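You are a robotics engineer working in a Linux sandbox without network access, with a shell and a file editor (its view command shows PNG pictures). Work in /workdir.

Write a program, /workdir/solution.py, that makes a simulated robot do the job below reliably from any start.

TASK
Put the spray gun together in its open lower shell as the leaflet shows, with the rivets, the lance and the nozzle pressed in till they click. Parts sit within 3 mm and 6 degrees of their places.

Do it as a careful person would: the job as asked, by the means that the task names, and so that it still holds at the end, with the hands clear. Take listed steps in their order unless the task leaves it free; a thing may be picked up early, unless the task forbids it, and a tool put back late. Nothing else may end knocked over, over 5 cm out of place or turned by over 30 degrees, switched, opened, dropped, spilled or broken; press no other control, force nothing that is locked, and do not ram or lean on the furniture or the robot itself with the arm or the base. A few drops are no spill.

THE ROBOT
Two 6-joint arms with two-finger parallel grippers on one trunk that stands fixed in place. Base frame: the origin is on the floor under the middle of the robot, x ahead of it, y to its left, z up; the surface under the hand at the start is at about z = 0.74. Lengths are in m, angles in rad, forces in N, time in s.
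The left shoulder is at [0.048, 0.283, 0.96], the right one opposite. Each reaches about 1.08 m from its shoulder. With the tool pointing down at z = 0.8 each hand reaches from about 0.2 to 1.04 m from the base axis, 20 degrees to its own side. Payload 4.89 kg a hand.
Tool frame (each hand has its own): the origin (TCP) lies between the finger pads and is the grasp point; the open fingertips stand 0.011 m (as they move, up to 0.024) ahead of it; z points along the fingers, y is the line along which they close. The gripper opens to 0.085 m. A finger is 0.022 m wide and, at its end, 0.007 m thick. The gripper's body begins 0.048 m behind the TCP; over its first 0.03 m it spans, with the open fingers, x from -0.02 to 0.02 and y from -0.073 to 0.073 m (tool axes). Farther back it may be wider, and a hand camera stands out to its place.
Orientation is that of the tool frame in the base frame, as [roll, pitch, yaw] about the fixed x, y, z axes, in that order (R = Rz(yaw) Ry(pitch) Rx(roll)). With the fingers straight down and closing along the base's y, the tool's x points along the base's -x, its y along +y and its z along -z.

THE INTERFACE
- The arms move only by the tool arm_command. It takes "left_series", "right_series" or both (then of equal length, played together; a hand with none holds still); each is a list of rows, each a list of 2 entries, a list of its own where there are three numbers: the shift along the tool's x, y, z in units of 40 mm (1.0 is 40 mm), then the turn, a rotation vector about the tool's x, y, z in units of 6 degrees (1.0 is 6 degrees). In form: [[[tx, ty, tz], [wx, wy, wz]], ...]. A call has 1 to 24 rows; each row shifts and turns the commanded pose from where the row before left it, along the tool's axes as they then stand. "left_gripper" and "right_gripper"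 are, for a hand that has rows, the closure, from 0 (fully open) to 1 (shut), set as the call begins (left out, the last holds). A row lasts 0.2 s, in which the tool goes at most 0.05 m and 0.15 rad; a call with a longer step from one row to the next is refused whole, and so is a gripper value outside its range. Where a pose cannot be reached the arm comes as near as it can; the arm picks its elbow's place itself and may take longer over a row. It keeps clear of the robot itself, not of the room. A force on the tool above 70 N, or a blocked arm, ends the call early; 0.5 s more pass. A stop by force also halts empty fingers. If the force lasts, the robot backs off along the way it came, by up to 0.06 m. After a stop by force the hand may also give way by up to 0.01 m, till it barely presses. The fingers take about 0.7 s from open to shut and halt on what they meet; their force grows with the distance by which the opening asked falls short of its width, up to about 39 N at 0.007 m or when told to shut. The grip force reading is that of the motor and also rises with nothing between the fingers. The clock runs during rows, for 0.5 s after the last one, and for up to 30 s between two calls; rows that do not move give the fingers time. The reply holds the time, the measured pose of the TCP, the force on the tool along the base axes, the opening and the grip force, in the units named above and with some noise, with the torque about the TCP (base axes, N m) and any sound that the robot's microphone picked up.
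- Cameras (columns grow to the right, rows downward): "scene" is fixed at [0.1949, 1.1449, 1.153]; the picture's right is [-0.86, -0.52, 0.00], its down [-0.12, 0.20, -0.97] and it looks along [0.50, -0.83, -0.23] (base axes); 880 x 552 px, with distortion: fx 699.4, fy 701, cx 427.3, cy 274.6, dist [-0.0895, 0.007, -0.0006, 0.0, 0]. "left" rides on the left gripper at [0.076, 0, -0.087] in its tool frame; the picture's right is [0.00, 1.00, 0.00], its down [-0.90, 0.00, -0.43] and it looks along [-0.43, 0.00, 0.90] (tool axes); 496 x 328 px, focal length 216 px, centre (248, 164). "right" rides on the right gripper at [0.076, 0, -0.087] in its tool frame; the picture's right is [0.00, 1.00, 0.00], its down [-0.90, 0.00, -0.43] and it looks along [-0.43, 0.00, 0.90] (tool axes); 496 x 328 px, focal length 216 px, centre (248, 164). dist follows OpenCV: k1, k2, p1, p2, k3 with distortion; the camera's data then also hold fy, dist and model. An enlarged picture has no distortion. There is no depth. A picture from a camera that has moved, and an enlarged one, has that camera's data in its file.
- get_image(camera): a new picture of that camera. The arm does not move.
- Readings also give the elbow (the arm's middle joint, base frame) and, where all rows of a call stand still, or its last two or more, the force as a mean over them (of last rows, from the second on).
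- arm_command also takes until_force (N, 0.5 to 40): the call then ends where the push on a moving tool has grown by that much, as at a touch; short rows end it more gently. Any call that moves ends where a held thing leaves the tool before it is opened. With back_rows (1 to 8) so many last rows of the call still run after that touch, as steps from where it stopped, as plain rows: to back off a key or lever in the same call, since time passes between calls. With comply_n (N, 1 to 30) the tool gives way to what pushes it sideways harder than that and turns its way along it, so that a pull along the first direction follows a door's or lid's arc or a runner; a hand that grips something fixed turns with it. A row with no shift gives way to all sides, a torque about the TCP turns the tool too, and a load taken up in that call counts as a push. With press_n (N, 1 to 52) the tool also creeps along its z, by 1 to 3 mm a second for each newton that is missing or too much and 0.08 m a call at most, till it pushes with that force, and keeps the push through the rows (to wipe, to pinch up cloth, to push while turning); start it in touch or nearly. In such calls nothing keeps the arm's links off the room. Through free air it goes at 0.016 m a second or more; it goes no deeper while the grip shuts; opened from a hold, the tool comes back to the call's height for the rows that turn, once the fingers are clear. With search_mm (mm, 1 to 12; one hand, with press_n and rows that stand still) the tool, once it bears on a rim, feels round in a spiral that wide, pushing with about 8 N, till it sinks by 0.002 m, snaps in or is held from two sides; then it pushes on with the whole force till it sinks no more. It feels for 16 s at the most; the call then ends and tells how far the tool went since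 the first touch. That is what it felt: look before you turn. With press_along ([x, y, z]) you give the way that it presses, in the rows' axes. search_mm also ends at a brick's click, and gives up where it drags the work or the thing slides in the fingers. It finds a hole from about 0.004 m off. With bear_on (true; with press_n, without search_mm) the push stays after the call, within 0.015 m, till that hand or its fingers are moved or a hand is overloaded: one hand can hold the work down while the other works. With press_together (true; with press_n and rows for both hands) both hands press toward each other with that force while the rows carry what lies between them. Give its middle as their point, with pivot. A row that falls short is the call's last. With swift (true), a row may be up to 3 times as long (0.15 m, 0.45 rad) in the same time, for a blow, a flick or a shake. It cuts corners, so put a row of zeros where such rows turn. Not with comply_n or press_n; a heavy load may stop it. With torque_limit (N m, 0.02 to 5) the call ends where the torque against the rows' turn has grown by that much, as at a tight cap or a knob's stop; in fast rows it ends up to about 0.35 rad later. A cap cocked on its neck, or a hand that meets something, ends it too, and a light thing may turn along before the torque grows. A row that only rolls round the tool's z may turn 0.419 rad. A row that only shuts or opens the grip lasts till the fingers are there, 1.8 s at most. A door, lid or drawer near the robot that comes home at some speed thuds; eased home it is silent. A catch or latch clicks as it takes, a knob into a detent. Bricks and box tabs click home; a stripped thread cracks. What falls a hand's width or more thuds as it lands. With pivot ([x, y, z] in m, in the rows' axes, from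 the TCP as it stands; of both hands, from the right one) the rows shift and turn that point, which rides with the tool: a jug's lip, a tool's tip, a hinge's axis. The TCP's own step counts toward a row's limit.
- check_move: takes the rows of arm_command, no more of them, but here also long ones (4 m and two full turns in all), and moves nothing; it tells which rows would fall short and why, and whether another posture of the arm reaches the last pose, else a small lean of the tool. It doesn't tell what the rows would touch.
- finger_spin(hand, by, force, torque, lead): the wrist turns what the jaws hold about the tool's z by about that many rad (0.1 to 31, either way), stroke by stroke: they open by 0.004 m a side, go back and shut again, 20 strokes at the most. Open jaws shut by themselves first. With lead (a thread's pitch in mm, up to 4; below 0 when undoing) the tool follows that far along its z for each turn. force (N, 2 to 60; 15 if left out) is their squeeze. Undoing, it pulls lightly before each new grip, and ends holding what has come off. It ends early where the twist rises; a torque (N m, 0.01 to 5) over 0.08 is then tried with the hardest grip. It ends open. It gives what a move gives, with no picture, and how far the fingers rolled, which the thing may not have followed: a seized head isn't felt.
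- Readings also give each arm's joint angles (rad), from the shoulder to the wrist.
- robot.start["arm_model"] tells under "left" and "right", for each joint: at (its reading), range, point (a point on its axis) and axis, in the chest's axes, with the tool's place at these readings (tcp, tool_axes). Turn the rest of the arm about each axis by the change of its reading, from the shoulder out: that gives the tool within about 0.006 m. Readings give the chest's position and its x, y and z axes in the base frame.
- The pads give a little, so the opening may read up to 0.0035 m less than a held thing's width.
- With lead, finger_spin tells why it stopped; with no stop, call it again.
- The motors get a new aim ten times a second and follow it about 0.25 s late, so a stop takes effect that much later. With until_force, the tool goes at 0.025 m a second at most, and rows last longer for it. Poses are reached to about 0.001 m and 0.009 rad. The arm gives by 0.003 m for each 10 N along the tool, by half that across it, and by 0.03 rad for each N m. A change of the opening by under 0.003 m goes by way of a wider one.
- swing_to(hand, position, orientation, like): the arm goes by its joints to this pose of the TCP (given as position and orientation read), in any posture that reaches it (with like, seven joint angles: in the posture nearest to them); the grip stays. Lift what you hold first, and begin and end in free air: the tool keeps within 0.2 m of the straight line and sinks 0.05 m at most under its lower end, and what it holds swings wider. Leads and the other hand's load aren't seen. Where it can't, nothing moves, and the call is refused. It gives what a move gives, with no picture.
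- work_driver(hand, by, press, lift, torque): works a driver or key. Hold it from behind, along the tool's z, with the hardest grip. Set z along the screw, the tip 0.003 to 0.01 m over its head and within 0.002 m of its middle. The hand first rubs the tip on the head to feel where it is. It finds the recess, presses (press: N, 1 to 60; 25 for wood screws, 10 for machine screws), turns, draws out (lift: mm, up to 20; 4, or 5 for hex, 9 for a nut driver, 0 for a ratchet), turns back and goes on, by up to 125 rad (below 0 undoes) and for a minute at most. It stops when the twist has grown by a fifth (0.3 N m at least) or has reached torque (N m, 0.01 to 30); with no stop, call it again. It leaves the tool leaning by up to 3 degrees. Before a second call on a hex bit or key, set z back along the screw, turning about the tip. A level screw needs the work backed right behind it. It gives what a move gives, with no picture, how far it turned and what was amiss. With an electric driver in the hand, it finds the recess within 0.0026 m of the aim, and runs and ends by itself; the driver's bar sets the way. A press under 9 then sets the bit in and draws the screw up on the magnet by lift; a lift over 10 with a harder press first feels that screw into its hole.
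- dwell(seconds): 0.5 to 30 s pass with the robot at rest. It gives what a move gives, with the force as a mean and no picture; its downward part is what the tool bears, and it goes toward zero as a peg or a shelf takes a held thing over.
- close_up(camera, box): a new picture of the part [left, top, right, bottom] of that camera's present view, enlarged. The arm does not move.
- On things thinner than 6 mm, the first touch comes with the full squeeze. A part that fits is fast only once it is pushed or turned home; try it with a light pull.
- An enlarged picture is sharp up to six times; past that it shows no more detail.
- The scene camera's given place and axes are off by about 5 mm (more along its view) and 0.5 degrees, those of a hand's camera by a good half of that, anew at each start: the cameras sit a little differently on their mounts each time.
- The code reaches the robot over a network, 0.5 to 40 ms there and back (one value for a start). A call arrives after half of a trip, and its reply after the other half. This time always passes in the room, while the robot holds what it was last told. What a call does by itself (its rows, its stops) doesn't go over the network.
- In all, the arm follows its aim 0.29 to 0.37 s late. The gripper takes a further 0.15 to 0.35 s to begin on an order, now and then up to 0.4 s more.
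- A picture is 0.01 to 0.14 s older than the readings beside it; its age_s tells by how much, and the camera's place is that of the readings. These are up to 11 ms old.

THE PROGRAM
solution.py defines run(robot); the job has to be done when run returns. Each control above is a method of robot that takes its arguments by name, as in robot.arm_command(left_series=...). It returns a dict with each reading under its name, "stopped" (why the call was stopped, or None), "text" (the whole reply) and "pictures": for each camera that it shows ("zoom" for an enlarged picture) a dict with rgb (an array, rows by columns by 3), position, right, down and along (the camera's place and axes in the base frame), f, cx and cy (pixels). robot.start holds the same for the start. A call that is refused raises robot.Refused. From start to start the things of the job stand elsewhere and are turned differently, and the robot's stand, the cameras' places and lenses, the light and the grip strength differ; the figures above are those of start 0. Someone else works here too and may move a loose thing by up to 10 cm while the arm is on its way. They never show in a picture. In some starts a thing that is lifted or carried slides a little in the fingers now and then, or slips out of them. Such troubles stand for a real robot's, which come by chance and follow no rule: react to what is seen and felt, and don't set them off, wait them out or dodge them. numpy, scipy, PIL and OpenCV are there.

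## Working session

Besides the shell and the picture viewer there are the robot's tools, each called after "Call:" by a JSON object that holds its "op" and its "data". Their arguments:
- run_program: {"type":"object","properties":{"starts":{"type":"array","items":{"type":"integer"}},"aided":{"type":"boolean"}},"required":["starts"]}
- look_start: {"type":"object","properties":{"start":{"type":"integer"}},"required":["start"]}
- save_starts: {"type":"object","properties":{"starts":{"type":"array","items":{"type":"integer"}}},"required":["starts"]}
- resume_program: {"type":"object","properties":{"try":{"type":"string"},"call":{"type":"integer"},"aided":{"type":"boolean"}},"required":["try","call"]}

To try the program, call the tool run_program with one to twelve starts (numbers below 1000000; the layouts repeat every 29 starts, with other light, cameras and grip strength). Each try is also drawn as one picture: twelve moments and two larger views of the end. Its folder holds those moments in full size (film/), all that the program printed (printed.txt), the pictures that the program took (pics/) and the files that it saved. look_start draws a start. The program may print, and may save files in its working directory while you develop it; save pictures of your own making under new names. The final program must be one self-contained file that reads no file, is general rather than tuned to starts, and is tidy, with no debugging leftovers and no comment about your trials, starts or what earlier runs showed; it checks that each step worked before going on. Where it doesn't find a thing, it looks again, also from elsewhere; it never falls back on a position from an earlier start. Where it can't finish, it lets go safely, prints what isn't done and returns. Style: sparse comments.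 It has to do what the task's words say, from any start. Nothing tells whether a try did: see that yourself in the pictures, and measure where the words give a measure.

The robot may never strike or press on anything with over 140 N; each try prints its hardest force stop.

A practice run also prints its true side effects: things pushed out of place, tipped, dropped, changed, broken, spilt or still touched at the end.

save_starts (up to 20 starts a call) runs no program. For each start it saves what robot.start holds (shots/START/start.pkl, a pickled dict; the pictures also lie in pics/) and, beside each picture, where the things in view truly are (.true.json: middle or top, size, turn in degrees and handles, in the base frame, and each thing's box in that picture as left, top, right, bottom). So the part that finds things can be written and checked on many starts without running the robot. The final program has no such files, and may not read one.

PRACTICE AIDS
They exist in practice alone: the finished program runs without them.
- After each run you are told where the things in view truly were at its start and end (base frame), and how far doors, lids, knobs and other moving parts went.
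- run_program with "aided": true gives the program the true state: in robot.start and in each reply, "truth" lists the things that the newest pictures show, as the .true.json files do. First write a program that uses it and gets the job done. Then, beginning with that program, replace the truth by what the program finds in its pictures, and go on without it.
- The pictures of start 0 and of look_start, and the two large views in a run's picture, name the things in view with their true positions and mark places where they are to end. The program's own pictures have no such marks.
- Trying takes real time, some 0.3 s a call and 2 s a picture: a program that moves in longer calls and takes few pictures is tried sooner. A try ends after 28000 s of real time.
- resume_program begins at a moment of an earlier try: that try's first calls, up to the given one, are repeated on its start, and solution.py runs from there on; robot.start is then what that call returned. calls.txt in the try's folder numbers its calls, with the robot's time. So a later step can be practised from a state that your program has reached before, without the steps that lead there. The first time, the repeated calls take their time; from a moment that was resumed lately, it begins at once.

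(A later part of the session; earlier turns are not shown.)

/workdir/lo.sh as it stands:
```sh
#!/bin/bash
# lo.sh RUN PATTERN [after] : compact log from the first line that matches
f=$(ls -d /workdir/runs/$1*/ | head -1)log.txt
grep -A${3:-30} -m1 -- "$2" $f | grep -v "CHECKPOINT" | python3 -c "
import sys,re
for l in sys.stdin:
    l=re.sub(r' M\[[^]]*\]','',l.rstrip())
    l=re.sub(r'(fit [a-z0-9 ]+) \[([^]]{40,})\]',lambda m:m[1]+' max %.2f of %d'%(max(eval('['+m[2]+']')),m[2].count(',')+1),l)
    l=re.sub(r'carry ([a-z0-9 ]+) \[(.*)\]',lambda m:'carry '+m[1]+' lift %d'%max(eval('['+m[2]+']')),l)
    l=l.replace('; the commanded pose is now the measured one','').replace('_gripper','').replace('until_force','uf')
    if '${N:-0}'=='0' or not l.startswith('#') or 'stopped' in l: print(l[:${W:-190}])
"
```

```bash
cd /workdir && cat dev/p0_head.py dev/p5_arm.py && ./lo.sh 032 MISHAP 30
```

```text
"""Assembles the spray gun: pipe, trigger lock, trigger, top shell, five rivets, lance, nozzle.

Parts are found by colour and outline in the hand cameras' pictures, then measured by fitting
their edges. Poses are 4x4 matrices in metres; the parts' drawings are in millimetres.
"""
from contextlib import suppress
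from functools import partial
from itertools import islice

import cv2
import numpy as np
from scipy.ndimage import maximum_filter1d
from scipy.spatial.transform import Rotation

MM = 0.001
DEG = np.pi / 180
UP = np.array([0.0, 0.0, 1.0])
inv = np.linalg.inv
norm = np.linalg.norm


# ---------------------------------------------------------------- geometry

def pose(position=(0, 0, 0), axes=None):
    T = np.eye(4)
    T[:3, 3] = position
    if axes is not None:
        T[:3, :3] = axes
    return T


def turn(vector):
    return pose(axes=Rotation.from_rotvec(vector).as_matrix())


def shift(x=0.0, y=0.0, z=0.0):
    return pose((x, y, z))


def rx(a):
    return turn((a, 0, 0))


def ry(a):
    return turn((0, a, 0))


def rz(a):
    return turn((0, 0, a))


def from_twist(x):
    return pose(x[:3]) @ turn(x[3:])


def to_twist(T):
    return np.r_[T[:3, 3], Rotation.from_matrix(T[:3, :3]).as_rotvec()]


def apply(T, points):
    return np.asarray(points, float) @ T[:3, :3].T + T[:3, 3]


def unit(v):
    return np.asarray(v, float) / np.maximum(norm(v, axis=-1, keepdims=True), 1e-12)


def frame(position, z, x):
    """The pose with its z along z and its x as near to x as can be."""
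    z = unit(z)
    y = unit(np.cross(z, x))
    return pose(position, np.column_stack([np.cross(y, z), y, z]))


def above(T, height):
    return shift(z=height) @ T


def heading(T):
    return np.arctan2(T[1, 0], T[0, 0])


def wrap(a):
    return (a + np.pi) % (2 * np.pi) - np.pi


def between(A, B, share):
    step = to_twist(inv(A) @ B)
    return A @ from_twist(share * step)


def gap(A, B):
    step = to_twist(inv(A) @ B)
    return norm(step[:3]), norm(step[3:])


# ---------------------------------------------------------------- arms

STILL = np.zeros(6)
DOWN = ry(np.pi)


class Trouble(Exception):
    """The job can't go on."""


class Mishap(Exception):
    """A step went wrong in a way that another try may mend."""


class Kinematics:
    def __init__(self, start, name):
        model = start['arm_model'][name]
        chest = pose(start['chest position'], np.transpose(start['chest axes']))
        self.real = np.flatnonzero(norm(model['axis'], axis=1) > 0.5)
        self.rest, self.limits = np.array(model['at'])[self.real], np.array(model['range'])[self.real]
        self.points = apply(chest, model['point'])[self.real]
        self.axes = unit(model['axis'])[self.real] @ chest[:3, :3].T
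        self.tool = chest @ pose(model['tcp'], np.transpose(model['tool_axes']))

    def forward(self, q):
        T, axes, points = np.eye(4), [], []
        for axis, point, angle in zip(self.axes, self.points, q - self.rest):
            axes.append(T[:3, :3] @ axis)
            points.append(apply(T, point))
            R = cv2.Rodrigues(axis * angle)[0]
            T = T @ pose(point - R @ point, R)
        T = T @ self.tool
        return T, np.c_[np.cross(axes, T[:3, 3] - np.array(points)), axes].T

    def solve(self, target):
        """The joint angles for this pose with the elbow up and the wrist as at rest, or None."""
        q = self.rest.copy()
        for _ in range(30):
            T, J = self.forward(q)
            error = np.r_[target[:3, 3] - T[:3, 3], cv2.Rodrigues(target[:3, :3] @ T[:3, :3].T)[0].ravel()]
            if norm(error) < 1e-3:
                q[5] = wrap(q[5])
                return q
            step = J.T @ np.linalg.solve(J @ J.T + 1e-4 * np.eye(6), error)
            q += step * min(1, 0.6 / abs(step).max())
            q[2] = max(q[2], 0.1)
        return None

    def ease(self, target):
        """How far (rad) the joints stay from their stops and from the stretched arm; below 0 if out of reach."""
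        q = self.solve(target)
        if q is None:
            return -1.0
        room = np.minimum(q - self.limits[:, 0], self.limits[:, 1] - q) + [0, 0, 0, 0, 0, 0.2]
        return min(room.min(), 0.6 * abs(np.sin(q[4])) + 0.12)

    def route(self, start, end):
        """Poses along the straight way that turn the wrist the way round that its stops allow."""
        a, b = self.solve(start), self.solve(end)
        if a is None or b is None or abs(a[5] - b[5]) < 2:
            return [end]
        return [pose((start + k * (end - start))[:3, 3], self.forward(a + k * (b - a))[0][:3, :3])
                for k in (1 / 3, 2 / 3)] + [end]


class Arm:
    """aim: the commanded pose; load: the part in the hand, held: its pose in the tool frame, span: its width there."""

    def __init__(self, cell, name, park):
        self.cell, self.name, self.park = cell, name, pose(park) @ DOWN
        self.kinematics = Kinematics(cell.robot.start, name)
        self.lens = Lens()
        self.aim = self.tool
        self.load = self.held = self.span = None

    def reading(self, key):
        return np.array(self.cell.latest[f'{self.name}_{key}'])

    @property
    def tool(self):
        return pose(self.reading('position'), Rotation.from_euler('xyz', self.reading('orientation')).as_matrix())

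    @property
    def opening(self):
        return float(self.reading('grip_width'))

    def command(self, twists, opening=None, **options):
        """One call; keeps track of the commanded pose and returns why it stopped early, or None."""
        options[f'{self.name}_series'] = [[list(x[:3] / 0.04), list(x[3:] / (6 * DEG))] for x in twists]
        if opening is not None:
            options[f'{self.name}_gripper'] = closure_for(opening)
        reply = self.cell.latest = self.cell.robot.arm_command(**options)
        self.cell.snaps += 'snap' in str(reply.get('heard'))
        for x in twists:
            self.aim = self.aim @ from_twist(x)
        short = reply['stopped'] or ('out of reach' if 'out of reach' in reply['text'] else None)
        if short:
            self.aim = self.tool
        if self.load:
            part = self.load
            part.T = self.tool @ self.held
            if self.opening < self.span - 0.004:
                self.load, self.span = part if self.opening > 0.002 else None, self.opening
                raise Mishap(f'the {part.name} slipped')
        return short

    def move(self, *path, step=0.04, rest=0, **options):
        """Runs through these poses; returns why it stopped early, or None."""
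        stops = waypoints([self.aim, *path], step)
        twists = [to_twist(inv(a) @ b) for a, b in zip(stops, stops[1:])] + [STILL] * rest
        for i in range(0, len(twists), 24):
            stopped = self.command(twists[i:i + 24], **options)
            if stopped:
                return stopped
        return None

    def reach(self, *path, **options):
        """Runs through these poses and makes sure that it came to rest at the last."""
        stopped = self.move(*path, rest=4, **options)
        if not stopped and gap(self.tool, path[-1])[0] > 0.006:
            stopped = self.move(rest=4)
        miss, twist = gap(self.tool, path[-1])
        if stopped or miss > 0.012 or twist > 4 * DEG:
            raise Mishap(f'the {self.name} hand did not arrive')

    def travel(self, target, opening=None):
        """Goes to a pose by way of a height that clears what lies on the table."""
        start, end = self.aim, target
        if norm((start - end)[:2, 3]) > 0.03:
            start, end = (above(T, max(self.cell.table + 0.105 - T[2, 3], 0)) for T in (start, end))
        self.reach(start, *self.kinematics.route(start, end), target, step=0.045, opening=opening)

    def settle(self, target, within=0.4 * MM, point=(0, 0, 0), tries=6):
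        """Corrects the pose till this point of the tool is where the target puts it."""
        for _ in range(tries):
            miss = norm(apply(self.tool, point) - apply(target, point))
            if miss < within and gap(self.tool, target)[1] < 0.5 * DEG:
                break
            self.move(between(self.tool, target, 0.8) @ inv(self.tool) @ self.aim, step=0.005, rest=3)

    def grip(self, opening):
        self.load = None
        self.command([STILL] * 7, opening)

    def picture(self, points=None):
        """A whole view, or an enlarged one round these points."""
        robot = self.cell.robot
        if points is None:
            picture = robot.get_image(camera=self.name)['pictures'][self.name]
        else:
            seen = apply(inv(self.tool @ self.lens.mount), points)
            size = np.array([WIDTH, HEIGHT])
            pixels = np.clip(size / 2 + FOCAL * seen[:, :2] / np.maximum(seen[:, 2:], 0.02), 0, size)
            half = size / 2 * np.clip((np.ptp(pixels, axis=0) * 1.1 / size).max() + 0.03, 1 / 6, 1)
            middle = np.clip((pixels.min(0) + pixels.max(0)) / 2, half, size - half)
            window = [float(v) for v in (*(middle - half), *(middle + half))]
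            picture = robot.close_up(camera=self.name, box=window)['pictures']['zoom']
        axes = frame((0, 0, 0), picture['along'], picture['right'])[:3, :3] @ CAMERA[:3, :3].T
        return View(picture, pose(self.reading('position'), axes), self.opening, self.lens)


def closure_for(opening):
    return float(np.interp(opening, [0, 0.0083, 0.0173, 0.034, 0.059, 0.085], [1, 0.9, 0.8, 0.6, 0.3, 0]))


def waypoints(path, step):
    """Poses no more than a step apart through these."""
    stops = path[:1]
    for here, target in zip(path, path[1:]):
        length, angle = gap(here, target)
        count = int(max(length / step, angle / min(0.14, 8 * step)) + 0.999)
        stops += [between(here, target, (k + 1) / count) for k in range(count)]
    return stops
   MISHAP resumed
#104 t151.5 l n4 {} p[766.8, -1.3, 848.9] F[-0.3, 0.2, -1.0] w0.0 g32
#105 t155.4 l n16 {'left': 0.0} p[803.5, -66.0, 890.8] F[-1.2, -0.6, -0.1] w84.7 g0
#107 t157.5 l n7 {'left': 0.0} p[812.1, 53.1, 886.6] F[-0.4, 0.4, 0.8] w84.7 g0
   fit trigger lock max 0.76 of 17 [795.21 10.35 744.43 yaw 80.07 tilt -9.41 -55.69] [-31.98, 27.52, -30.52, 19.56, 134.76, -115.04]
   no place aside trigger lock 0
   no place aside trigger lock 0
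   choose trigger lock [99. 99. 99. 99. 99. 99.]
   MISHAP the trigger lock cannot be gripped as it lies
#109 t162.7 l n7 {'left': 0.0} p[819.3, -64.3, 849.0] F[0.1, -0.4, -0.3] w84.7 g0
#111 t164.8 l n7 {'left': 0.0} p[826.5, 55.9, 848.1] F[0.3, 0.0, 0.7] w84.7 g0
   fit trigger lock max 0.74 of 13 [776.17 13.15 742.06 yaw 80.21 tilt -8.76 56.11] [-0.13, -0.89, 19.37, -177.94, 1.05, -0.04]
   no place aside trigger lock 0
   no place aside trigger lock 0
   choose trigger lock [99. 99. 99. 99. 99. 99.]
   MISHAP the trigger lock cannot be gripped as it lies
#113 t169.9 l n7 {'left': 0.0} p[817.9, -63.0, 851.9] F[0.0, -0.4, 0.1] w84.7 g0
#115 t172.0 l n7 {'left': 0.0} p[826.9, 55.6, 847.7] F[-0.5, -0.4, -0.2] w84.7 g0
   fit trigger lock max 0.83 of 13 [776.11 13.27 742.06 yaw 80.29 tilt -8.76 56.11] [0.11, 0.03, -0.08, -0.01, 0.08, 0.01]
   no place aside trigger lock 0
   no place aside trigger lock 0
   choose trigger lock [99. 99. 99. 99. 99. 99.]
   MISHAP the trigger lock cannot be gripped as it lies
#117 t177.0 l n7 {'left': 0.0} p[817.9, -63.4, 850.1] F[0.0, -1.1, 0.7] w84.7 g0
#119 t179.1 l n7 {'left': 0.0} p[826.6, 57.0, 848.2] F[-0.7, -0.7, -0.1] w84.7 g0
   fit trigger lock max 0.82 of 13 [776.19 13.31 742.06 yaw 80.29 tilt -8.76 56.11] [0.05, -0.0, 0.07, 0.0, -0.01, -0.0]
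   no place aside trigger lock 0
```

```bash
cd /workdir && cat dev/p1_shape.py dev/p2_parts.py dev/lib.py
```

```text
# ---------------------------------------------------------------- part models

TABLE, BLACK, HOLE, STEEL, GREY, RED, YELLOW, GREEN, WHITE, FINGER = range(10)
ALONG_X = ry(np.pi / 2)


class Shape:
    """Flat faces and the edges between them, given in mm."""

    def __init__(self):
        self.faces, self.stuff, self.edge_list = [], [], []

    def face(self, loops, stuff, place):
        self.faces.append([apply(place, np.asarray(loop, float) * MM) for loop in loops])
        self.stuff.append(stuff)
        return len(self.faces) - 1

    def edge(self, a, b, one, other, place, weight):
        self.edge_list.append((*apply(place, np.array([a, b]) * MM), one, other, weight))

    def prism(self, loops, z0, z1, stuff, place=np.eye(4), weight=1.0, foot=1.0, lid=None):
        """The first loop is the outline, the others are openings; foot weighs the lower edges."""
        loops = [np.asarray(loop, float) for loop in loops]
        loops = [loop if (cv2.contourArea(np.float32(loop), True) > 0) == (i == 0) else loop[::-1]
                 for i, loop in enumerate(loops)]
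        low, high = ([np.c_[loop, np.full(len(loop), z)] for loop in loops] for z in (z0, z1))
        top = self.face(high, lid or stuff, place)
        bottom = self.face([loop[::-1] for loop in low], stuff, place)
        for a, b in zip(low, high):
            walls = [self.face([[a[i - 1], a[i], b[i], b[i - 1]]], stuff, place) for i in range(len(a))]
            for i, side in enumerate(walls):
                self.edge(b[i - 1], b[i], top, side, place, weight)
                self.edge(a[i - 1], a[i], bottom, side, place, foot)
                self.edge(a[i - 1], b[i - 1], walls[i - 1], side, place, weight)
        return self

    def loft(self, rings, stuff, place=np.eye(4), weight=1.0):
        """A closed body through rings that run anticlockwise about a rising z."""
        band = [self.face([rings[0][::-1]], stuff, place)] * len(rings[0])
        for a, b in zip(rings, rings[1:]):
            walls = [self.face([[a[i - 1], a[i], b[i], b[i - 1]]], stuff, place) for i in range(len(a))]
            for i, side in enumerate(walls):
                self.edge(a[i - 1], a[i], band[i], side, place, weight)
                self.edge(a[i - 1], b[i - 1], walls[i - 1], side, place, weight)
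            band = walls
        cap = self.face([rings[-1]], stuff, place)
        for i, side in enumerate(band):
            self.edge(rings[-1][i - 1], rings[-1][i], side, cap, place, weight)
        return self

    def lathe(self, profile, stuff, place=np.eye(4), sides=24, weight=1.0):
        rings = [np.c_[circle(0, 0, r, sides), np.full(sides, z)] for z, r in profile]
        return self.loft(rings, stuff, place, weight)

    def patch(self, outline, z, stuff, place=np.eye(4), weight=1.0):
        ring = np.c_[outline, np.full(len(outline), z + 0.05)]
        face = self.face([ring], stuff, place)
        for i in range(len(ring)):
            self.edge(ring[i - 1], ring[i], face, face, place, weight)
        return self

    def done(self):
        self.stuff = np.array(self.stuff)
        self.normals = unit([np.cross(f[0], np.roll(f[0], -1, 0)).sum(0) for f in self.faces])
        self.anchors = np.array([f[0][0] for f in self.faces])
        self.corners = np.concatenate([loop for f in self.faces for loop in f])
        self.following = np.concatenate([np.roll(loop, -1, 0) for f in self.faces for loop in f])
        self.owner = np.concatenate([np.full(len(loop), i) for i, f in enumerate(self.faces) for loop in f])
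        self.a, self.b, self.one, self.other, self.weight = map(np.array, zip(*self.edge_list))
        self.middle = (self.corners.min(0) + self.corners.max(0)) / 2
        self.dots = np.concatenate([np.linspace(a, b, 2 + int(norm(a - b) / (4 * MM))) for a, b in zip(self.a, self.b)])
        return self


def circle(x, y, r, sides=24):
    a = np.arange(sides) * 2 * np.pi / sides
    return np.c_[x + r * np.cos(a), y + r * np.sin(a)]


def box(x0, x1, y0, y1):
    return np.array([(x0, y0), (x1, y0), (x1, y1), (x0, y1)], float)


def arc(x, y, r, start, end, count):
    a = np.linspace(start, end, count) * DEG
    return list(np.c_[x + r * np.cos(a), y + r * np.sin(a)])


def at_mm(x, y, z=0.0):
    return shift(x * MM, y * MM, z * MM)


# The gun's frame: origin in the middle of the lower shell's underside, x toward the handle, y toward the top.
SHELL_HEIGHT = 16
OUTLINE = [(-106.4, 43.1), (-106.6, 80), (-104.8, 83.9), (-100.5, 85.9), (-10, 89.2), (68, 89.5), (71.3, 88.2),
           (84.2, 74.7), (85.8, 70.9), (81.4, 37.4), (107.2, -81), (105.9, -86.4), (101, -89.3), (65, -88.4),
           (-26.9, -88.7), (-30, -87.8), (-34.3, -83.5), (-38.1, -83.8), (-44.2, -81.4), (-47, -75.1), (-46.2, -72.1),
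           (-49.9, -67.1), (-64.7, 37.1), (-100.6, 36.9), (-104.7, 38.7)]
GUARD = [(-54.8, 37.2), (34.5, 37.5), (60.5, -78.6), (-25.1, -79), (-29.3, -74.2), (-31, -69), (-36.1, -66.2),
         (-40.4, -63.7)]
HOLES = [(56.1, -7.5), (20.2, 79.1), (-38.1, -74.9), (-90.8, 76.6), (-69.6, 46.7)]
TRIGGER_PIN, LOCK_PIN = (4.4, 46.9), (70.3, -63.4)
TRIGGER_BAR = [(-4.9, -5), (-2.9, -31), (3.4, -62.6), (6.6, -87.4), (2.9, -98.8), (3.2, -102.5), (6, -105),
               (10, -105), (12.8, -102.1), (17.3, -88.2), (13.8, -61), (7.6, -29.7), (5.5, -4.2)]
PIPE_SEAT = (40.3, 61.8, 16)
PIPE_MOUTH, LANCE_MOUTH, LANCE_SHOULDER, NOZZLE_SHOULDER, PLUG_LENGTH = -177.7, -96, 79.8, 0.5, 15.5
NOZZLE_CAP = [(-16.1, 8.9), (-13.1, 10.95), (-0.9, 10.95), (0.2, 9.9)]
RIVET_HEAD = [(-5.9, 5), (-4.6, 6.3), (0, 6.3)]
TIP_DOWN = rz(np.pi) @ ry(np.pi / 2)
RACK_RIVETS = [at_mm(x, 0, 30) for x in (-108, -72, -36, 0, 36)]
RACK_NOZZLE = at_mm(93, 0, 32.8)


def lower_shell():
    s = Shape().prism([OUTLINE, GUARD], 0, SHELL_HEIGHT, BLACK, foot=0.3)
    for x, y in HOLES:
        s.lathe([(SHELL_HEIGHT, 4.9), (20, 4.5)], BLACK, at_mm(x, y), 8, 0)
        s.patch(circle(x, y, 3.24, 16), 20, HOLE, weight=0.5)
    for x, y in (TRIGGER_PIN, LOCK_PIN):
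        s.lathe([(SHELL_HEIGHT, 3), (26.6, 3), (28.1, 2)], STEEL, at_mm(x, y), 16)
    return s.done()


def top_shell(height=SHELL_HEIGHT):
    s = Shape().prism([OUTLINE, GUARD], 0, height, BLACK, foot=0.3)
    for x, y in HOLES:
        s.patch(circle(x, y, 3.24, 16), height, HOLE)
    return s.patch(box(-62.8, 3.4, 56.7, 73.9), height, YELLOW).done()


def lever(outline, height, stuff):
    s = Shape().prism([outline], 0, height, stuff, foot=0.5)
    return s.patch(circle(0, 0, 3.5, 16), height, HOLE, weight=0.5).done()


def trigger():
    return lever(arc(0, 0, 6.73, -20, 210, 12) + TRIGGER_BAR, 19.8, RED)


def lock():
    return lever(arc(0, 0, 6.73, -139, 139, 14) + arc(-32.8, 0, 4.43, 90, 270, 7), 19.2, YELLOW)


def coupler(mouth):
    """The brass socket, with its mouth at this x and open toward -x."""
    profile = [(0, 9.2), (1.5, 10.67), (4, 11.25), (18, 11.25), (19, 10.37), (24.5, 10.37), (28, 6.5)]
    return Shape().lathe(profile, YELLOW, at_mm(mouth, 0) @ ALONG_X)


def pipe():
    s = coupler(PIPE_MOUTH).lathe([(PIPE_MOUTH + 28, 5.1), (0, 5.1)], STEEL, ALONG_X, weight=0.3)
    corners = [(31.2, 9.5), (2, 9.5), (2, -9.5), (31.2, -9.5)]
    s.loft([np.c_[sum((arc(x, y, r, 90 * k, 90 * k + 90, 3) for k, (x, y) in enumerate(corners)), []), [z] * 12]
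            for z, r in ((-10.7, 0.6), (-9.3, 2), (9.3, 2), (10.7, 0.6))], YELLOW)
    inlet = at_mm(20.6, 0) @ rz(-77.77 * DEG) @ ALONG_X
    s.lathe([(9, 5.1), (159.7, 5.1)], STEEL, inlet, weight=0.3)
    s.lathe([(159.7, 11.2), (160.7, 12.7), (173.2, 12.7), (174.2, 11.2)], YELLOW, inlet @ rz(np.pi / 6), 6)
    return s.lathe([(174.2, 8.8), (183.4, 8.8), (184.4, 7.8)], YELLOW, inlet).done()


def lance():
    hexagon = ALONG_X @ rz(np.pi / 6)
    s = coupler(LANCE_MOUTH).lathe([(LANCE_MOUTH + 28, 6.2), (71.1, 6.2)], STEEL, ALONG_X, weight=0.3)
    s.lathe([(-49.2, 11.2), (-47.2, 13.2), (49.8, 13.2), (51.8, 11.2)], BLACK, hexagon, 6)
    s.lathe([(71.1, 8.7), (LANCE_SHOULDER, 8.7)], STEEL, hexagon, 6, 0.3)
    return s.lathe([(LANCE_SHOULDER, 5.45), (93.6, 5.45), (95.1, 3.95)], STEEL, ALONG_X, weight=0.3).done()


def nozzle():
    s = Shape().lathe(NOZZLE_CAP, GREEN, ALONG_X)
    return s.lathe([(0.2, 5.5), (14.6, 5.5), (16.1, 4)], STEEL, ALONG_X, weight=0.3).done()


def rivet():
    return Shape().lathe(RIVET_HEAD, GREY, ALONG_X).lathe([(0, 2.8), (23.3, 2.8), (26, 1.6)], GREY, ALONG_X).done()


def rack(loaded):
    s = Shape().prism([box(-120, 120, -20, 20)], 0, 22, TABLE, weight=0.4, foot=0, lid=WHITE)
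    for x in (-143.5, 120):
        s.prism([box(x, x + 23.5, -12, 12)], 0, 2.5, TABLE, weight=0.4, foot=0, lid=WHITE)
    if loaded:
        s.lathe(NOZZLE_CAP, GREEN, RACK_NOZZLE @ ALONG_X, weight=2)
        for place in RACK_RIVETS:
            s.lathe(RIVET_HEAD, GREY, place @ TIP_DOWN @ ALONG_X)
    return s.done()


def finger_shape(opening):
    """A little more than the fingers and their links hide, in the tool frame."""
    w, tip = opening / MM / 2, finger_reach(opening) / MM
    knuckle = np.interp(w, [0, 20, 43], [58, 68, 76])
    s = Shape().prism([box(-22, 22, -40, 40)], -70, -53, FINGER)
    for side in (1, -1):
        pad = [(w - 0.3, tip + 0.7), (w + 8, tip + 0.7), (w + 8, tip - 39), (w - 0.3, tip - 39)]
        links = [(w + 7, tip - 6), (w + 13, tip - 14), (w + 15, tip - 37), (w + 32, tip - 48), (knuckle, -62),
                 (knuckle, -75), (14, -75), (w + 3, tip - 42)]
        for outline, half in ((pad, 11.5), (links, 12)):
            s.prism([np.array(outline) * (side, 1)], -half, half, FINGER, frame((0, 0, 0), (1, 0, 0), (0, 1, 0)))
    return s.done()


def finger_reach(opening):
    """How far the fingertips stand ahead of the TCP."""
    lean = np.arcsin(opening / 0.114 - np.sin(6 * DEG))
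    return 0.024 - 0.057 * max(np.cos(6 * DEG) - np.cos(lean), 0)


def hand_boxes(opening):
    """The low and high corners of boxes round the fingers, their links, the body, the wrist and the camera."""
    w, tip = opening / MM / 2, finger_reach(opening) / MM
    boxes = [(-11, 11, w, w + 9, -60, tip), (-11, 11, -w - 9, -w, -60, tip),
             (-12, 12, w + 7, w + 14, -60, tip - 12), (-12, 12, -w - 14, -w - 7, -60, tip - 12),
             (-20, 20, -73, 73, -78, -35), (-40, 40, -40, 40, -280, -78), (54, 98, -22, 22, -109, -65)]
    return np.reshape(boxes, (-1, 3, 2)) * MM
import sys, pickle
sys.path.insert(0,'/workdir/dev')
import tools as tl
for f in ('p0_head','p1_shape','p2_parts','p3_fit','p4_find'):
    exec(compile(open(f'/workdir/dev/{f}.py').read(), f, 'exec'))
def views6(d,names,lenses):
    out=[]
    for n in names:
        p=d[n]; out.append(View(p, tl.camT(p)@inv(CAMERA), 0.085, lenses[p['hand']])); out[-1].name=n
    return out
def lenses0():
    L={h:Lens() for h in ('left','right')}
    for h in L: L[h].mount=CAMERA@tl.M0[h]
    return L
def overlay(view,bodies,k=2,others=(),g=0.7,reach=1.0,spacing=5,fingers=True):
    im=cv2.resize(tl.gam(view.rgb,g),None,fx=k,fy=k,interpolation=cv2.INTER_CUBIC)
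    sc=Scenery(view,list(bodies)+list(others)+([Body(finger_shape(view.opening),np.eye(4),view.lens)] if fingers else []))
    for b in bodies:
        m=Matches(view,b,sc,reach*MM,spacing)
        if not m.count: continue
        px=view.pixels(apply(b.seen_from(view),m.points)); e=m.errors()[0]
        for p,t,ee,tr in zip(px,m.target,e,m.trust):
            ok=abs(ee)<0.2*MM+0.7*m.pixel and tr>0.2
            cv2.circle(im,tuple(np.int32(((p+.5)*k-.5)*16)),18,(0,255,0) if ok else (255,0,255),-1,cv2.LINE_AA,4)
    return im
FLAT=np.array([20*MM,20*MM,1e-5,1e-5,1e-5,0.3])
FREE=np.array([20*MM]*3+[0.3]*3)
def fmt(T):
    return '%8.2f %8.2f %8.2f  yaw %7.2f tilt %.2f %.2f'%(*(T[:3,3]*1000),heading(T)/DEG,*(T[2,:2]/DEG))
def loadrun(run,mounts=True):
    import glob
    d=pickle.load(open((glob.glob(f"/workdir/runs/{run}/views.pkl")+glob.glob(f"/workdir/runs/{run}*/views.pkl"))[0],'rb')); L={h:Lens() for h in('left','right')}; V={}
    for p in d['views']:
        if mounts: L[p['hand']].mount=p['mount']; L[p['hand']].gains=p['gains']
        v=View(p,p['tool'],p['opening'],L[p['hand']]); v.n=p['n']; v.hand=p['hand']; V[p['n']]=v
    return V,L,d
def tw(T): return np.round(to_twist(T)*np.repeat([1000,1/DEG],3),2).tolist()
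LEVEL=np.array([20*MM,20*MM,3*MM,0.001,0.001,0.3])
import json,glob
def truth(s):
    out={}
    for f in sorted(glob.glob(f'/workdir/shots/{s}/pics/*.true.json')):
        d=json.load(open(f))
        for t in (d if isinstance(d,list) else d.get('things',d)):
            if t['name']=='push rivet': out.setdefault('rivets',set()).add(tuple(t['centre']))
            else: out[t['name']]=t
    return out
PIPE_OFF=inv(shift(.789,.301,.751)@rz(130*DEG))@shift(.8886,.2882,.751)@rz(-64.93*DEG)
def poses(t):
    P=lambda n,z:shift(*t[n]['centre'][:2],z)@rz(t[n]['yaw']*DEG)
    o={}
    for k,n,z,off in (('lower','lower gun shell',.74,np.eye(4)),('top','top gun shell',.74,np.eye(4)),('pipe','gun valve pipe',.751,PIPE_OFF),('trigger','gun trigger',.74,at_mm(-4.8,49.2)),('lock','trigger lock',.74,at_mm(15.3,0)),('lance','short lance',.7515,rz(-105.7*DEG))):
        if n in t: o[k]=P(n,z)@off
    return o
```

```bash
cd /workdir && cat sh.py && ls runs | tail -8 && ls runs/032_start19/pics | head -20; python3 sh.py 032 114,116 2 1.5
```

```text
#!/usr/bin/env python3
# sh.py RUN from to [cols] [scale] : sheet of the program's pictures
import sys
exec(open('/workdir/dev/lib.py').read())
V,L,d=loadrun(sys.argv[1])
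if ',' in sys.argv[2]: ns=[int(x) for x in sys.argv[2].split(',') if x]; rest=sys.argv[3:]
else: ns=[n for n in sorted(V) if int(sys.argv[2])<=n<=int(sys.argv[3])]; rest=sys.argv[4:]
cols=int(rest[0]) if rest else 4; k=float(rest[1]) if len(rest)>1 else 0.8
print(ns); tl.sheet([V[n].rgb for n in ns],cols,'s1.png',0.7,k,ns)
028_start9
029_start7
030_start15
030_start16
030_start17
030_start19
031_start19
032_start19
130_zoom.json
130_zoom.png
132_zoom.json
132_zoom.png
134_zoom.json
134_zoom.png
137_zoom.json
137_zoom.png
139_zoom.json
139_zoom.png
141_zoom.json
141_zoom.png
144_zoom.json
144_zoom.png
146_zoom.json
146_zoom.png
148_zoom.json
148_zoom.png
151_zoom.json
151_zoom.png
[114, 116]
```

View /workdir/pics/s1.png

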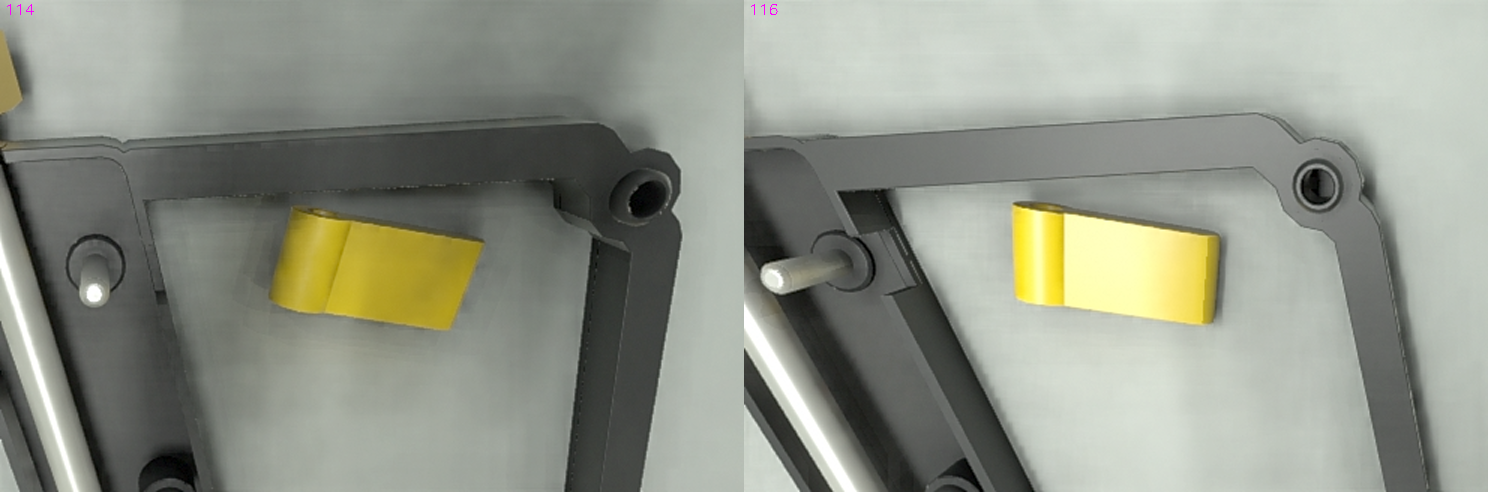

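```bash
cd /workdir && cat dev/p3_fit.py dev/p4_find.py; cat /tmp/sub.py /tmp/st.py
```

```text
# ---------------------------------------------------------------- fitting models to pictures

CAMERA = frame((0.076, 0, -0.087), (-0.4293, 0, 0.9032), (0, 1, 0))
FOCAL, WIDTH, HEIGHT = 215.64, 496, 328
BRIGHT, REDNESS, YELLOWNESS, GREENNESS, PALLOR, BLUENESS = range(6)
CHANNELS = np.float32([[1 / 3, 1 / 3, 1 / 3], [1, -0.5, -0.5], [0.5, 0.5, -1], [-1.4, 1.5, -0.7],
                       [0.7, 0.7, -0.8], [-2, -1, 3]])
HUE = {RED: REDNESS, YELLOW: YELLOWNESS, GREEN: GREENNESS, WHITE: PALLOR}
SHADE = {HOLE: 0, BLACK: 1}


class Lens:
    """How a hand's camera sits on the tool, and the gains that make its table grey."""

    def __init__(self):
        self.mount = CAMERA.copy()
        self.gains = np.ones(3, np.float32)


class View:
    def __init__(self, picture, tool, opening, lens):
        self.rgb = picture['rgb']
        self.f, self.centre = picture['f'], np.array([picture['cx'], picture['cy']]) - 0.5
        self.tool, self.opening, self.lens = tool, opening, lens
        self.fingers = Body(finger_shape(opening), np.eye(4), lens)
        self.blurred = {}

    @property
    def camera(self):
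        return self.tool @ self.lens.mount

    def pixels(self, seen):
        return self.centre + self.f * seen[..., :2] / np.maximum(seen[..., 2:], 0.005)

    def project(self, points):
        return self.pixels(apply(inv(self.camera), points))

    def rays(self, pixels):
        return np.concatenate([(pixels - self.centre) / self.f, np.ones_like(pixels[..., :1])], -1)

    def inside(self, pixels, margin):
        return ((pixels > margin) & (pixels < np.array(self.rgb.shape[1::-1]) - 1 - margin)).all(-1)

    def colours(self, blur):
        if blur not in self.blurred:
            self.blurred[blur] = cv2.GaussianBlur(self.rgb * self.lens.gains, (0, 0), blur)
        return self.blurred[blur]


class Body:
    """A shape at a pose: in the base frame, or in the tool frame of the hand whose lens is given."""

    def __init__(self, shape, T, held_by=None):
        self.shape, self.T, self.held_by = shape, T, held_by
        self.pivot = np.eye(4)

    @property
    def middle(self):
        return apply(self.T, self.shape.middle)

    @property
    def dots(self):
        return apply(self.T, self.shape.dots)

    def seen_from(self, view):
        return inv(view.lens.mount if self.held_by is view.lens else view.camera) @ self.T


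class Scenery:
    """The faces that a view sees from the front."""

    def __init__(self, view, bodies):
        self.view = view
        starts, ends, owner, planes, stuff = [], [], [], [], []
        count = 0
        for body in bodies:
            s, T = body.shape, body.seen_from(view)
            normals = s.normals @ T[:3, :3].T
            offset = (normals * apply(T, s.anchors)).sum(1)
            front = offset < -1e-7
            keep = front[s.owner]
            starts.append(view.pixels(apply(T, s.corners[keep])))
            ends.append(view.pixels(apply(T, s.following[keep])))
            owner.append(count + (np.cumsum(front) - 1)[s.owner[keep]])
            planes.append(normals[front] / offset[front, None])
            stuff.append(s.stuff[front])
            count += front.sum()
        self.a, self.b = np.float32(np.concatenate(starts)), np.float32(np.concatenate(ends))
        self.first = np.flatnonzero(np.diff(np.concatenate(owner), prepend=-1))
        self.planes, self.stuff = np.concatenate(planes), np.concatenate(stuff)

    def nearest(self, pixels):
        """The depth and the stuff of the nearest face at each pixel."""
        u, v = np.float32(pixels).T[:, :, None]
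        a, d = self.a, self.b - self.a
        slope = d[:, 0] / np.where(d[:, 1] == 0, np.float32(1), d[:, 1])
        crossed = ((a[:, 1] > v) != (self.b[:, 1] > v)) & (u < a[:, 0] + (v - a[:, 1]) * slope)
        nearness = np.logical_xor.reduceat(crossed, self.first, 1) * (self.view.rays(pixels) @ self.planes.T)
        best = nearness.max(1)
        return 1 / np.maximum(best, 1e-3), np.where(best > 0, self.stuff[nearness.argmax(1)], TABLE)


def contrast(ahead, behind):
    """The channel that shows an edge between two stuffs, and its sign (0: either); None if there is none."""
    if ahead == behind or FINGER in (ahead, behind):
        return None
    if {ahead, behind} == {GREY, WHITE}:
        return BLUENESS, 1 if ahead == GREY else -1
    if HOLE not in (ahead, behind):
        for stuff, channel in HUE.items():
            if stuff in (ahead, behind):
                return channel, 1 if stuff == ahead else -1
    return BRIGHT, np.sign(SHADE.get(ahead, 2) - SHADE.get(behind, 2))


CONTRAST = np.array([[contrast(a, b) or (-1, 0) for b in range(FINGER + 1)] for a in range(FINGER + 1)])


def outline_samples(view, body, scenery, spacing):
    """Points on the body's visible edges: in its frame, in the picture, their normals, contrast and weight."""
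    s, T = body.shape, body.seen_from(view)
    front = ((s.normals @ T[:3, :3].T) * apply(T, s.anchors)).sum(1) < 0
    marked = (s.one == s.other) | (s.stuff[s.one] != s.stuff[s.other])
    use = (front[s.one] != front[s.other]) | (marked & front[s.one])
    use &= (apply(T, s.a)[:, 2] > 0.02) & (apply(T, s.b)[:, 2] > 0.02) & (s.weight > 0)
    a, b = s.a[use], s.b[use]
    run = view.pixels(apply(T, b)) - view.pixels(apply(T, a))
    length = np.minimum(norm(run, axis=1), 3000) + 1e-9
    total = np.cumsum(length)
    marks = np.arange(spacing / 2, total[-1] if len(total) else 0, spacing)
    k = np.searchsorted(total, marks)
    points = b[k] + (a[k] - b[k]) * ((total[k] - marks) / length[k])[:, None]
    seen = apply(T, points)
    pixels = view.pixels(seen)
    keep = view.inside(pixels, 5)
    keep[keep] = scenery.nearest(pixels[keep])[0] > seen[keep, 2] - 0.4 * MM
    points, pixels, k = points[keep], pixels[keep], k[keep]
    normals = unit(run[k][:, ::-1] * [1, -1])
    kind = CONTRAST[scenery.nearest(pixels + 1.5 * normals)[1], scenery.nearest(pixels - 1.5 * normals)[1]]
    keep = kind[:, 0] >= 0
    return points[keep], pixels[keep], normals[keep], kind[keep], s.weight[use][k][keep]


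def find_edges(view, pixels, normals, kind, reach):
    """How far along each normal the picture's edge lies (px), and how strong it is."""
    blur = 0.7 if reach < 8 else 1.3
    steps = np.arange(-int(reach) - 2, int(reach) + 3)
    line = pixels[:, None] + steps[:, None] * normals[:, None]
    aside = 1.5 * normals[:, None, ::-1] * [1, -1]
    profile = sum(cv2.remap(view.colours(blur), np.float32(line + k * aside), None, cv2.INTER_LINEAR,
                            borderMode=cv2.BORDER_REPLICATE) for k in (-1, 0, 1)) / 3
    rows = np.arange(len(pixels))
    profile = (profile * CHANNELS[kind[:, 0], None]).sum(2)
    slope = (profile[:, 2:] - profile[:, :-2]) * blur
    slope = np.where(kind[:, 1:] == 0, abs(slope), slope * kind[:, 1:])
    left, mid, right = slope[:, :-2], slope[:, 1:-1], slope[:, 2:]
    merit = np.where((mid >= left) & (mid > right), np.maximum(mid, 0), 0)
    best = (merit * np.exp(-0.5 * (steps[2:-2] / (0.7 * reach)) ** 2)).argmax(1)
    left, mid, right = left[rows, best], mid[rows, best], right[rows, best]
    fine = np.clip(0.5 * (left - right) / np.minimum(left - 2 * mid + right, -1e-6), -0.5, 0.5)
    return steps[2:-2][best] + fine, merit[rows, best]


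class Matches:
    """Edge points of one body paired with edges in one view."""

    def __init__(self, view, body, scenery, reach, spacing):
        self.view, self.body = view, body
        self.points, pixels, self.normals, kind, self.weight = outline_samples(view, body, scenery, spacing)
        self.count = len(pixels)
        if self.count:
            depth = np.median(apply(body.seen_from(view), self.points)[:, 2])
            self.pixel = depth / view.f
            offset, strength = find_edges(view, pixels, self.normals, kind, np.clip(reach / self.pixel, 2, 60))
            self.target = pixels + offset[:, None] * self.normals
            self.trust = strength ** 2 / (strength ** 2 + 8.0 ** 2)

    def errors(self):
        """Distances (m) to the matched edges, and their slopes by the body's pose and by the camera's mount."""
        T = self.body.seen_from(self.view)
        seen = apply(T, self.points)
        error = ((self.view.pixels(seen) - self.target) * self.normals).sum(1) * seen[:, 2] / self.view.f
        slope = np.c_[self.normals, -(self.normals * seen[:, :2]).sum(1) / seen[:, 2]]
        local, arms = slope @ (T @ self.body.pivot)[:3, :3], apply(inv(self.body.pivot), self.points)
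        return error, np.c_[local, np.cross(arms, local)], -np.c_[slope, np.cross(seen, slope)]


def fit(views, free, others=(), reach=(4, 2, 1, 0.6), lenses=(), spacing=6):
    """Moves the free bodies, given as (body, spread in the base's or the tool's axes), and the lenses' mounts
    till the models' edges lie on the pictures'. Returns the share of each body's edges that then agree."""
    bodies = [body for body, _ in free]
    for body in bodies:
        body.pivot = inv(body.T) @ pose((0, 0, 0) if body.held_by else body.middle)
    homes = [body.T @ body.pivot for body in bodies] + [CAMERA] * len(lenses)
    spread = np.concatenate([s for _, s in free] + [[4 * MM] * 3 + [0.5 * DEG] * 3] * len(lenses))
    matches = []
    for width in reach:
        matches = []
        for view in views:
            scenery = Scenery(view, [*bodies, *others, view.fingers])
            matches += [Matches(view, body, scenery, width * MM, spacing) for body in bodies]
        matches = [m for m in matches if m.count]
        for share in (0.6, 0.4, 0.25, 0.2):
            now = [body.T @ body.pivot for body in bodies] + [lens.mount for lens in lenses]
            H = np.diag(spread ** -2.0)
            g = H @ np.concatenate([to_twist(inv(home) @ T) for home, T in zip(homes, now)])
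            for m in matches:
                error, by_body, by_mount = m.errors()
                J = np.zeros((m.count, len(spread)))
                k = 6 * bodies.index(m.body)
                J[:, k:k + 6] = by_body
                if m.view.lens in lenses:
                    k = 6 * (len(bodies) + lenses.index(m.view.lens))
                    J[:, k:k + 6] = by_mount
                scale = max(share * width * MM, 0.5 * m.pixel)
                w = m.weight * m.trust / (1 + (error / scale) ** 2) ** 2 / (1.5 * m.pixel + 0.3 * MM) ** 2
                H += J.T @ (J * w[:, None])
                g += J.T @ (w * error)
            step = -np.linalg.solve(H, g).reshape(-1, 6)
            for body, x in zip(bodies, step):
                body.T = body.T @ body.pivot @ from_twist(x) @ inv(body.pivot)
            for lens, x in zip(lenses, step[len(bodies):]):
                lens.mount = lens.mount @ from_twist(x)
    return [agreement([m for m in matches if m.body is body]) for body in bodies]


def agreement(matches):
    hits = sum((m.weight * (abs(m.errors()[0]) < 0.2 * MM + 0.7 * m.pixel) * (m.trust > 0.2)).sum() for m in matches)
    return hits / (sum(m.weight.sum() for m in matches) + 5)


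# ---------------------------------------------------------------- finding parts in pictures

CELL = 2 * MM
BENCH = (0.45, 1.12, -0.62, 0.68)


class Relief:
    """How high things stand on the table, widened by a margin."""

    def __init__(self, bodies, table, margin=0.0):
        self.grid = np.full([int((BENCH[i + 1] - BENCH[i]) / CELL) for i in (2, 0)], table, np.float32)
        faces = [[apply(body.T, loop) for loop in face] for body in bodies for face in body.shape.faces]
        for loops in sorted(faces, key=lambda loops: loops[0][:, 2].max()):
            cv2.fillPoly(self.grid, [self.cells(loop) for loop in loops], max(loops[0][:, 2].max(), table))
        self.grid = cv2.dilate(self.grid, cv2.getStructuringElement(cv2.MORPH_ELLIPSE, (int(2 * margin / CELL) | 1,) * 2))

    def cells(self, points):
        return np.int32(np.clip((points[..., :2] - BENCH[::2]) / CELL, 0, np.array(self.grid.shape[::-1]) - 1))

    def height(self, points):
        cells = self.cells(points)
        return self.grid[cells[..., 1], cells[..., 0]]

    def overlap(self, points):
        """How far these points must rise to lie over it."""
        return float((self.height(points) - points[:, 2]).max())


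def lying(shape, turned=np.eye(4)):
    """The pose in which the shape, so turned, rests on z = 0 with its middle over the origin."""
    corners = apply(turned, shape.corners)
    return shift(*-(corners.min(0) + corners.max(0))[:2] / 2, -corners[:, 2].min()) @ turned


def plan_of(shape, lie, cell):
    """The stuffs that a lying shape shows from above."""
    half = int(norm(apply(lie, shape.corners)[:, :2], axis=1).max() / cell) + 8
    plan = np.zeros((2 * half + 1,) * 2, np.uint8)
    faces = [([apply(lie, loop) for loop in shape.faces[i]], int(shape.stuff[i]))
             for i in np.flatnonzero(shape.normals @ lie[2, :3] > 0.01)]
    for loops, stuff in sorted(faces, key=lambda face: face[0][0][:, 2].mean()):
        cv2.fillPoly(plan, [np.int32(16 * (half + loop[:, :2] / cell)) for loop in loops], stuff, shift=4)
    return plan


def correlate(image, kernel):
    return cv2.filter2D(np.float32(image), -1, np.float32(kernel), borderType=cv2.BORDER_CONSTANT)


def spun(kernel, angle):
    spin = cv2.getRotationMatrix2D((len(kernel) // 2,) * 2, -angle / DEG, 1)
    return cv2.warpAffine(np.float32(kernel), spin, kernel.shape)


def peaks(scores, angles, places, lie, count):
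    """The best poses, with their scores, that differ clearly in place or turn."""
    found = []
    for _ in range(count):
        k, i, j = np.unravel_index(scores.argmax(), scores.shape)
        found.append((float(scores[k, i, j]), pose(places[i, j]) @ rz(angles[k]) @ lie))
        scores[np.ix_(abs(wrap(angles - angles[k])) < 0.6, *(abs(np.arange(n) - m) < 11 for n, m in
                                                             zip(scores.shape[1:], (i, j))))] = -1
    return found


def ramp(value, none, full):
    return np.clip((value - none) / (full - none), 0, 1)


def covered(view, bodies, stuffs):
    """The pixels on which these bodies have faces of these stuffs."""
    mask = np.zeros(view.rgb.shape[:2], np.uint8)
    for body in bodies:
        T = body.seen_from(view)
        for i in np.flatnonzero(np.isin(body.shape.stuff, stuffs)):
            cv2.fillPoly(mask, [np.int32(view.pixels(apply(T, loop)).round()) for loop in body.shape.faces[i]], 1)
    return cv2.dilate(mask, np.ones((5, 5), np.uint8)) > 0


def stuff_maps(view, others):
    """How much each pixel looks like each of the telling stuffs, where that isn't the other bodies' own."""
    r, g, b = view.colours(0.7).transpose(2, 0, 1)
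    bright = (r + g + b) / 3
    level = np.percentile(bright[~covered(view, [view.fingers], FINGER)], 65)
    scale = bright + 0.15 * level
    maps = {RED: ramp((r - g - np.maximum(g - b, 0)) / scale, 0.08, 0.25),
            YELLOW: ramp((np.minimum(r, g) - b) / scale, 0.12, 0.3),
            GREEN: ramp((g - np.maximum(r, b)) / scale, 0.1, 0.25)}
    plain = 1 - np.maximum.reduce(list(maps.values()))
    maps[BLACK] = ramp(bright / level, 0.68, 0.48) * plain
    maps[WHITE] = ramp(bright / level, 1.0, 1.2) * plain
    return {stuff: np.float32(image * ~covered(view, [view.fingers, *others], (FINGER, stuff)))
            for stuff, image in maps.items()}


def by_colour(view, shape, lie, table, others):
    """The likeliest poses of a shape that lies so on the table: its colours where it has them, and not all round."""
    x, y = np.meshgrid(np.arange(*BENCH[:2], CELL), np.arange(*BENCH[2:], CELL))
    places = np.dstack([x, y, np.full(x.shape, table)])
    seen = apply(inv(view.camera), places + 0.75 * apply(lie, shape.corners)[:, 2].max() * UP)
    rows, columns = np.nonzero(view.inside(view.pixels(seen), 0) & (seen[..., 2] > 0))
    crop = np.s_[rows.min():rows.max() + 1, columns.min():columns.max() + 1]
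    pixels = np.float32(view.pixels(seen[crop]))
    blur = max(0.3, 0.4 * CELL * view.f / np.median(seen[rows, columns, 2]))
    plan, maps = plan_of(shape, lie, CELL), stuff_maps(view, others)
    masks = {stuff: np.uint8(plan == stuff) for stuff in maps if (plan == stuff).any()}
    total = sum(np.sqrt(mask.sum()) for mask in masks.values())
    angles = np.linspace(-np.pi, np.pi, int(np.clip(len(plan), 36, 90)), endpoint=False)
    scores = np.zeros((len(angles), *pixels.shape[:2]), np.float32)
    for stuff, mask in masks.items():
        ring = (cv2.distanceTransform(1 - mask, cv2.DIST_L2, 3) < 7) & (mask == 0)
        kernel = (mask / mask.sum() - ring / ring.sum()) * np.sqrt(mask.sum()) / total
        image = cv2.remap(cv2.GaussianBlur(maps[stuff], (0, 0), blur), pixels, None, cv2.INTER_LINEAR)
        scores += [correlate(image, spun(kernel, angle)) for angle in angles]
    return peaks(scores, angles, places[crop], lie, 3)


def by_silhouette(views, shape, others):
    """The likeliest poses, however tilted, of a shape of one colour: those that touch the planes of sight round the
    largest patch of that colour in each view."""
    directions, normals, offsets = circle(0, 0, 1, 16), [], []
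    for view in views:
        _, labels, stats, _ = cv2.connectedComponentsWithStats(np.uint8(stuff_maps(view, others)[shape.stuff[0]] > 0.7))
        if len(stats) < 2:
            return []
        patch = view.rays(np.argwhere(labels == 1 + stats[1:, 4].argmax())[:, ::-1].astype(float))
        outward = unit(np.c_[directions, -(patch[:, :2] @ directions.T).max(0)]) @ view.camera[:3, :3].T
        normals += list(outward)
        offsets += list(outward @ view.camera[:3, 3])
    angles = np.mgrid[-100:101:20, -60:61:10, 0:360:8].reshape(3, -1).T
    turns = Rotation.from_euler('xyz', angles, degrees=True)
    corners = np.unique(shape.corners, axis=0)
    needed = np.array([offsets - (normals @ R @ corners.T).max(1) for R in turns.as_matrix()])
    places = needed @ np.linalg.pinv(normals).T
    errors, found = abs(places @ np.transpose(normals) - needed).mean(1), []
    for _ in range(5):
        k = errors.argmin()
        found.append(pose(places[k], turns[k].as_matrix()))
        errors[(turns * turns[k].inv()).magnitude() < 30 * DEG] = np.inf
    return found


def grain(image, blur, floor):
    """The direction of the image's slope, doubled so that its sign is lost, and faded where it is below the floor."""
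    dy, dx = np.gradient(cv2.GaussianBlur(np.float32(image), (0, 0), blur))
    return (dx + 1j * dy) ** 2 / (dx ** 2 + dy ** 2 + floor ** 2)


def by_outline(view, shape, lie, ground, centre, others):
    """The likeliest poses near the centre of a grey shape that lies so on the ground: edges along and across it."""
    cell = CELL / 4
    places = np.dstack(np.meshgrid(*(c + cell * np.arange(-180, 181) for c in centre[:2])))
    places = np.dstack([places, ground.height(places)])
    pixels = np.float32(view.project(places + lie[2, 3] * UP))
    image, clear = (cv2.remap(np.float32(layer), pixels, None, cv2.INTER_LINEAR) for layer in
                    (np.log(view.colours(0.8)[..., 2] + 25), ~covered(view, others, (GREY, STEEL))))
    edges = grain(image, 0.8, 0.005) * clear * view.inside(pixels, 6)
    angles = np.arange(-180, 180, 10) * DEG
    plan, scores = plan_of(shape, lie, cell) > 0, []
    for angle in angles:
        outline = grain(spun(plan, angle), 1.2, 0.2)
        along = (outline * np.exp(-2j * angle)).real < 0
        kernels = [outline * side / abs(outline * side).sum() for side in (along, ~along)]
        scores.append(np.minimum(*(correlate(edges.real, k.real) + correlate(edges.imag, k.imag) for k in kernels)))
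    return peaks(np.array(scores), angles, places, lie, 3)


def balance(view):
    """Sets the lens's gains so that the greater part of this view, the table, is grey."""
    colour = np.median(view.rgb[~covered(view, [view.fingers], FINGER)], axis=0)
    view.lens.gains = np.float32(colour.mean() / colour)
def sub(f,a,b,n=1):
    f='/workdir/dev/'+f
    s=open(f).read(); assert s.count(a)>=1,(f,a); assert n==0 or s.count(a)==n,(f,a,s.count(a)); open(f,'w').write(s.replace(a,b))
import sys,re,glob
for f in sorted(sum((glob.glob(f'/workdir/runs/{r}*/log.txt') for r in sys.argv[1:]),[])):
    L=open(f).read().split('\n')
    low=[]
    for l in L:
        m=re.match(r'   (sight|seated) (.*?) \[([\d. ]+)\] (.*)',l)
        if m:
            s=[float(x) for x in m[3].split()]
            if min(s)<0.55: low.append(f'{m[1]} {m[2]} {s}')
            if m[1]=='sight':
                h=eval(m[4].split('in hand ')[1].split(' host')[0])
                if max(map(abs,h[:3]))>1.8 or max(map(abs,h[3:]))>3: low.append(f'SLID {m[2]} {h}')
        m=re.match(r'   in (.*?) ([-\d.]+) \[',l)
        if m and float(m[2])>(12 if 'rivet' in m[1] else 2.5): low.append(f'stuck {m[1]} {m[2]}')
        if 'MISHAP' in l or 'TROUBLE' in l or 'aside' in l: low.append(l.strip()[:60])
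    F=max(max(abs(float(x)) for x in m.split(',')) for m in re.findall(r'F\[([^\]]*)\]','\n'.join(L)))
    print(f.split('/')[-2],'Fmax',F,'|',' ; '.join(low))
    g=[l for l in L if 'INGUN' in l]
    if g:
        ref={'pipe':(-14.5,-23,16,-124),'trigger':(9.5,-2,14,0),'lock':(55.5,-64,15,0),'lance':(-218,62,16,None),'nozzle':(-314,62,16,None)}
        bad=[];nr=0
        for e in g[0].split('INGUN ')[1].split(' | '):
            n,p,a=e.split(); p=[float(x) for x in p.split(',')]
            if n=='rivet':
                nr+=1
                if min(max(abs(p[0]-x),abs(p[1]-y),abs(p[2]-22)) for x,y in [(56.1,-7.5),(20.2,79.1),(-38.1,-74.9),(-90.8,76.6),(-69.6,46.7)])>1.6: bad.append(e)
            elif n=='shell':
                if p not in ([0,0,14],[0,0,24]) or a!='0': bad.append(e)
            elif n in ref:
                r=ref[n]
                if max(abs(x-y) for x,y in zip(p,r))>1.6 or (r[3] is not None and abs(float(a)-r[3])>1): bad.append(e)
        print('     rivets',nr,'off:',bad)
    else: print('     no verdict')
```

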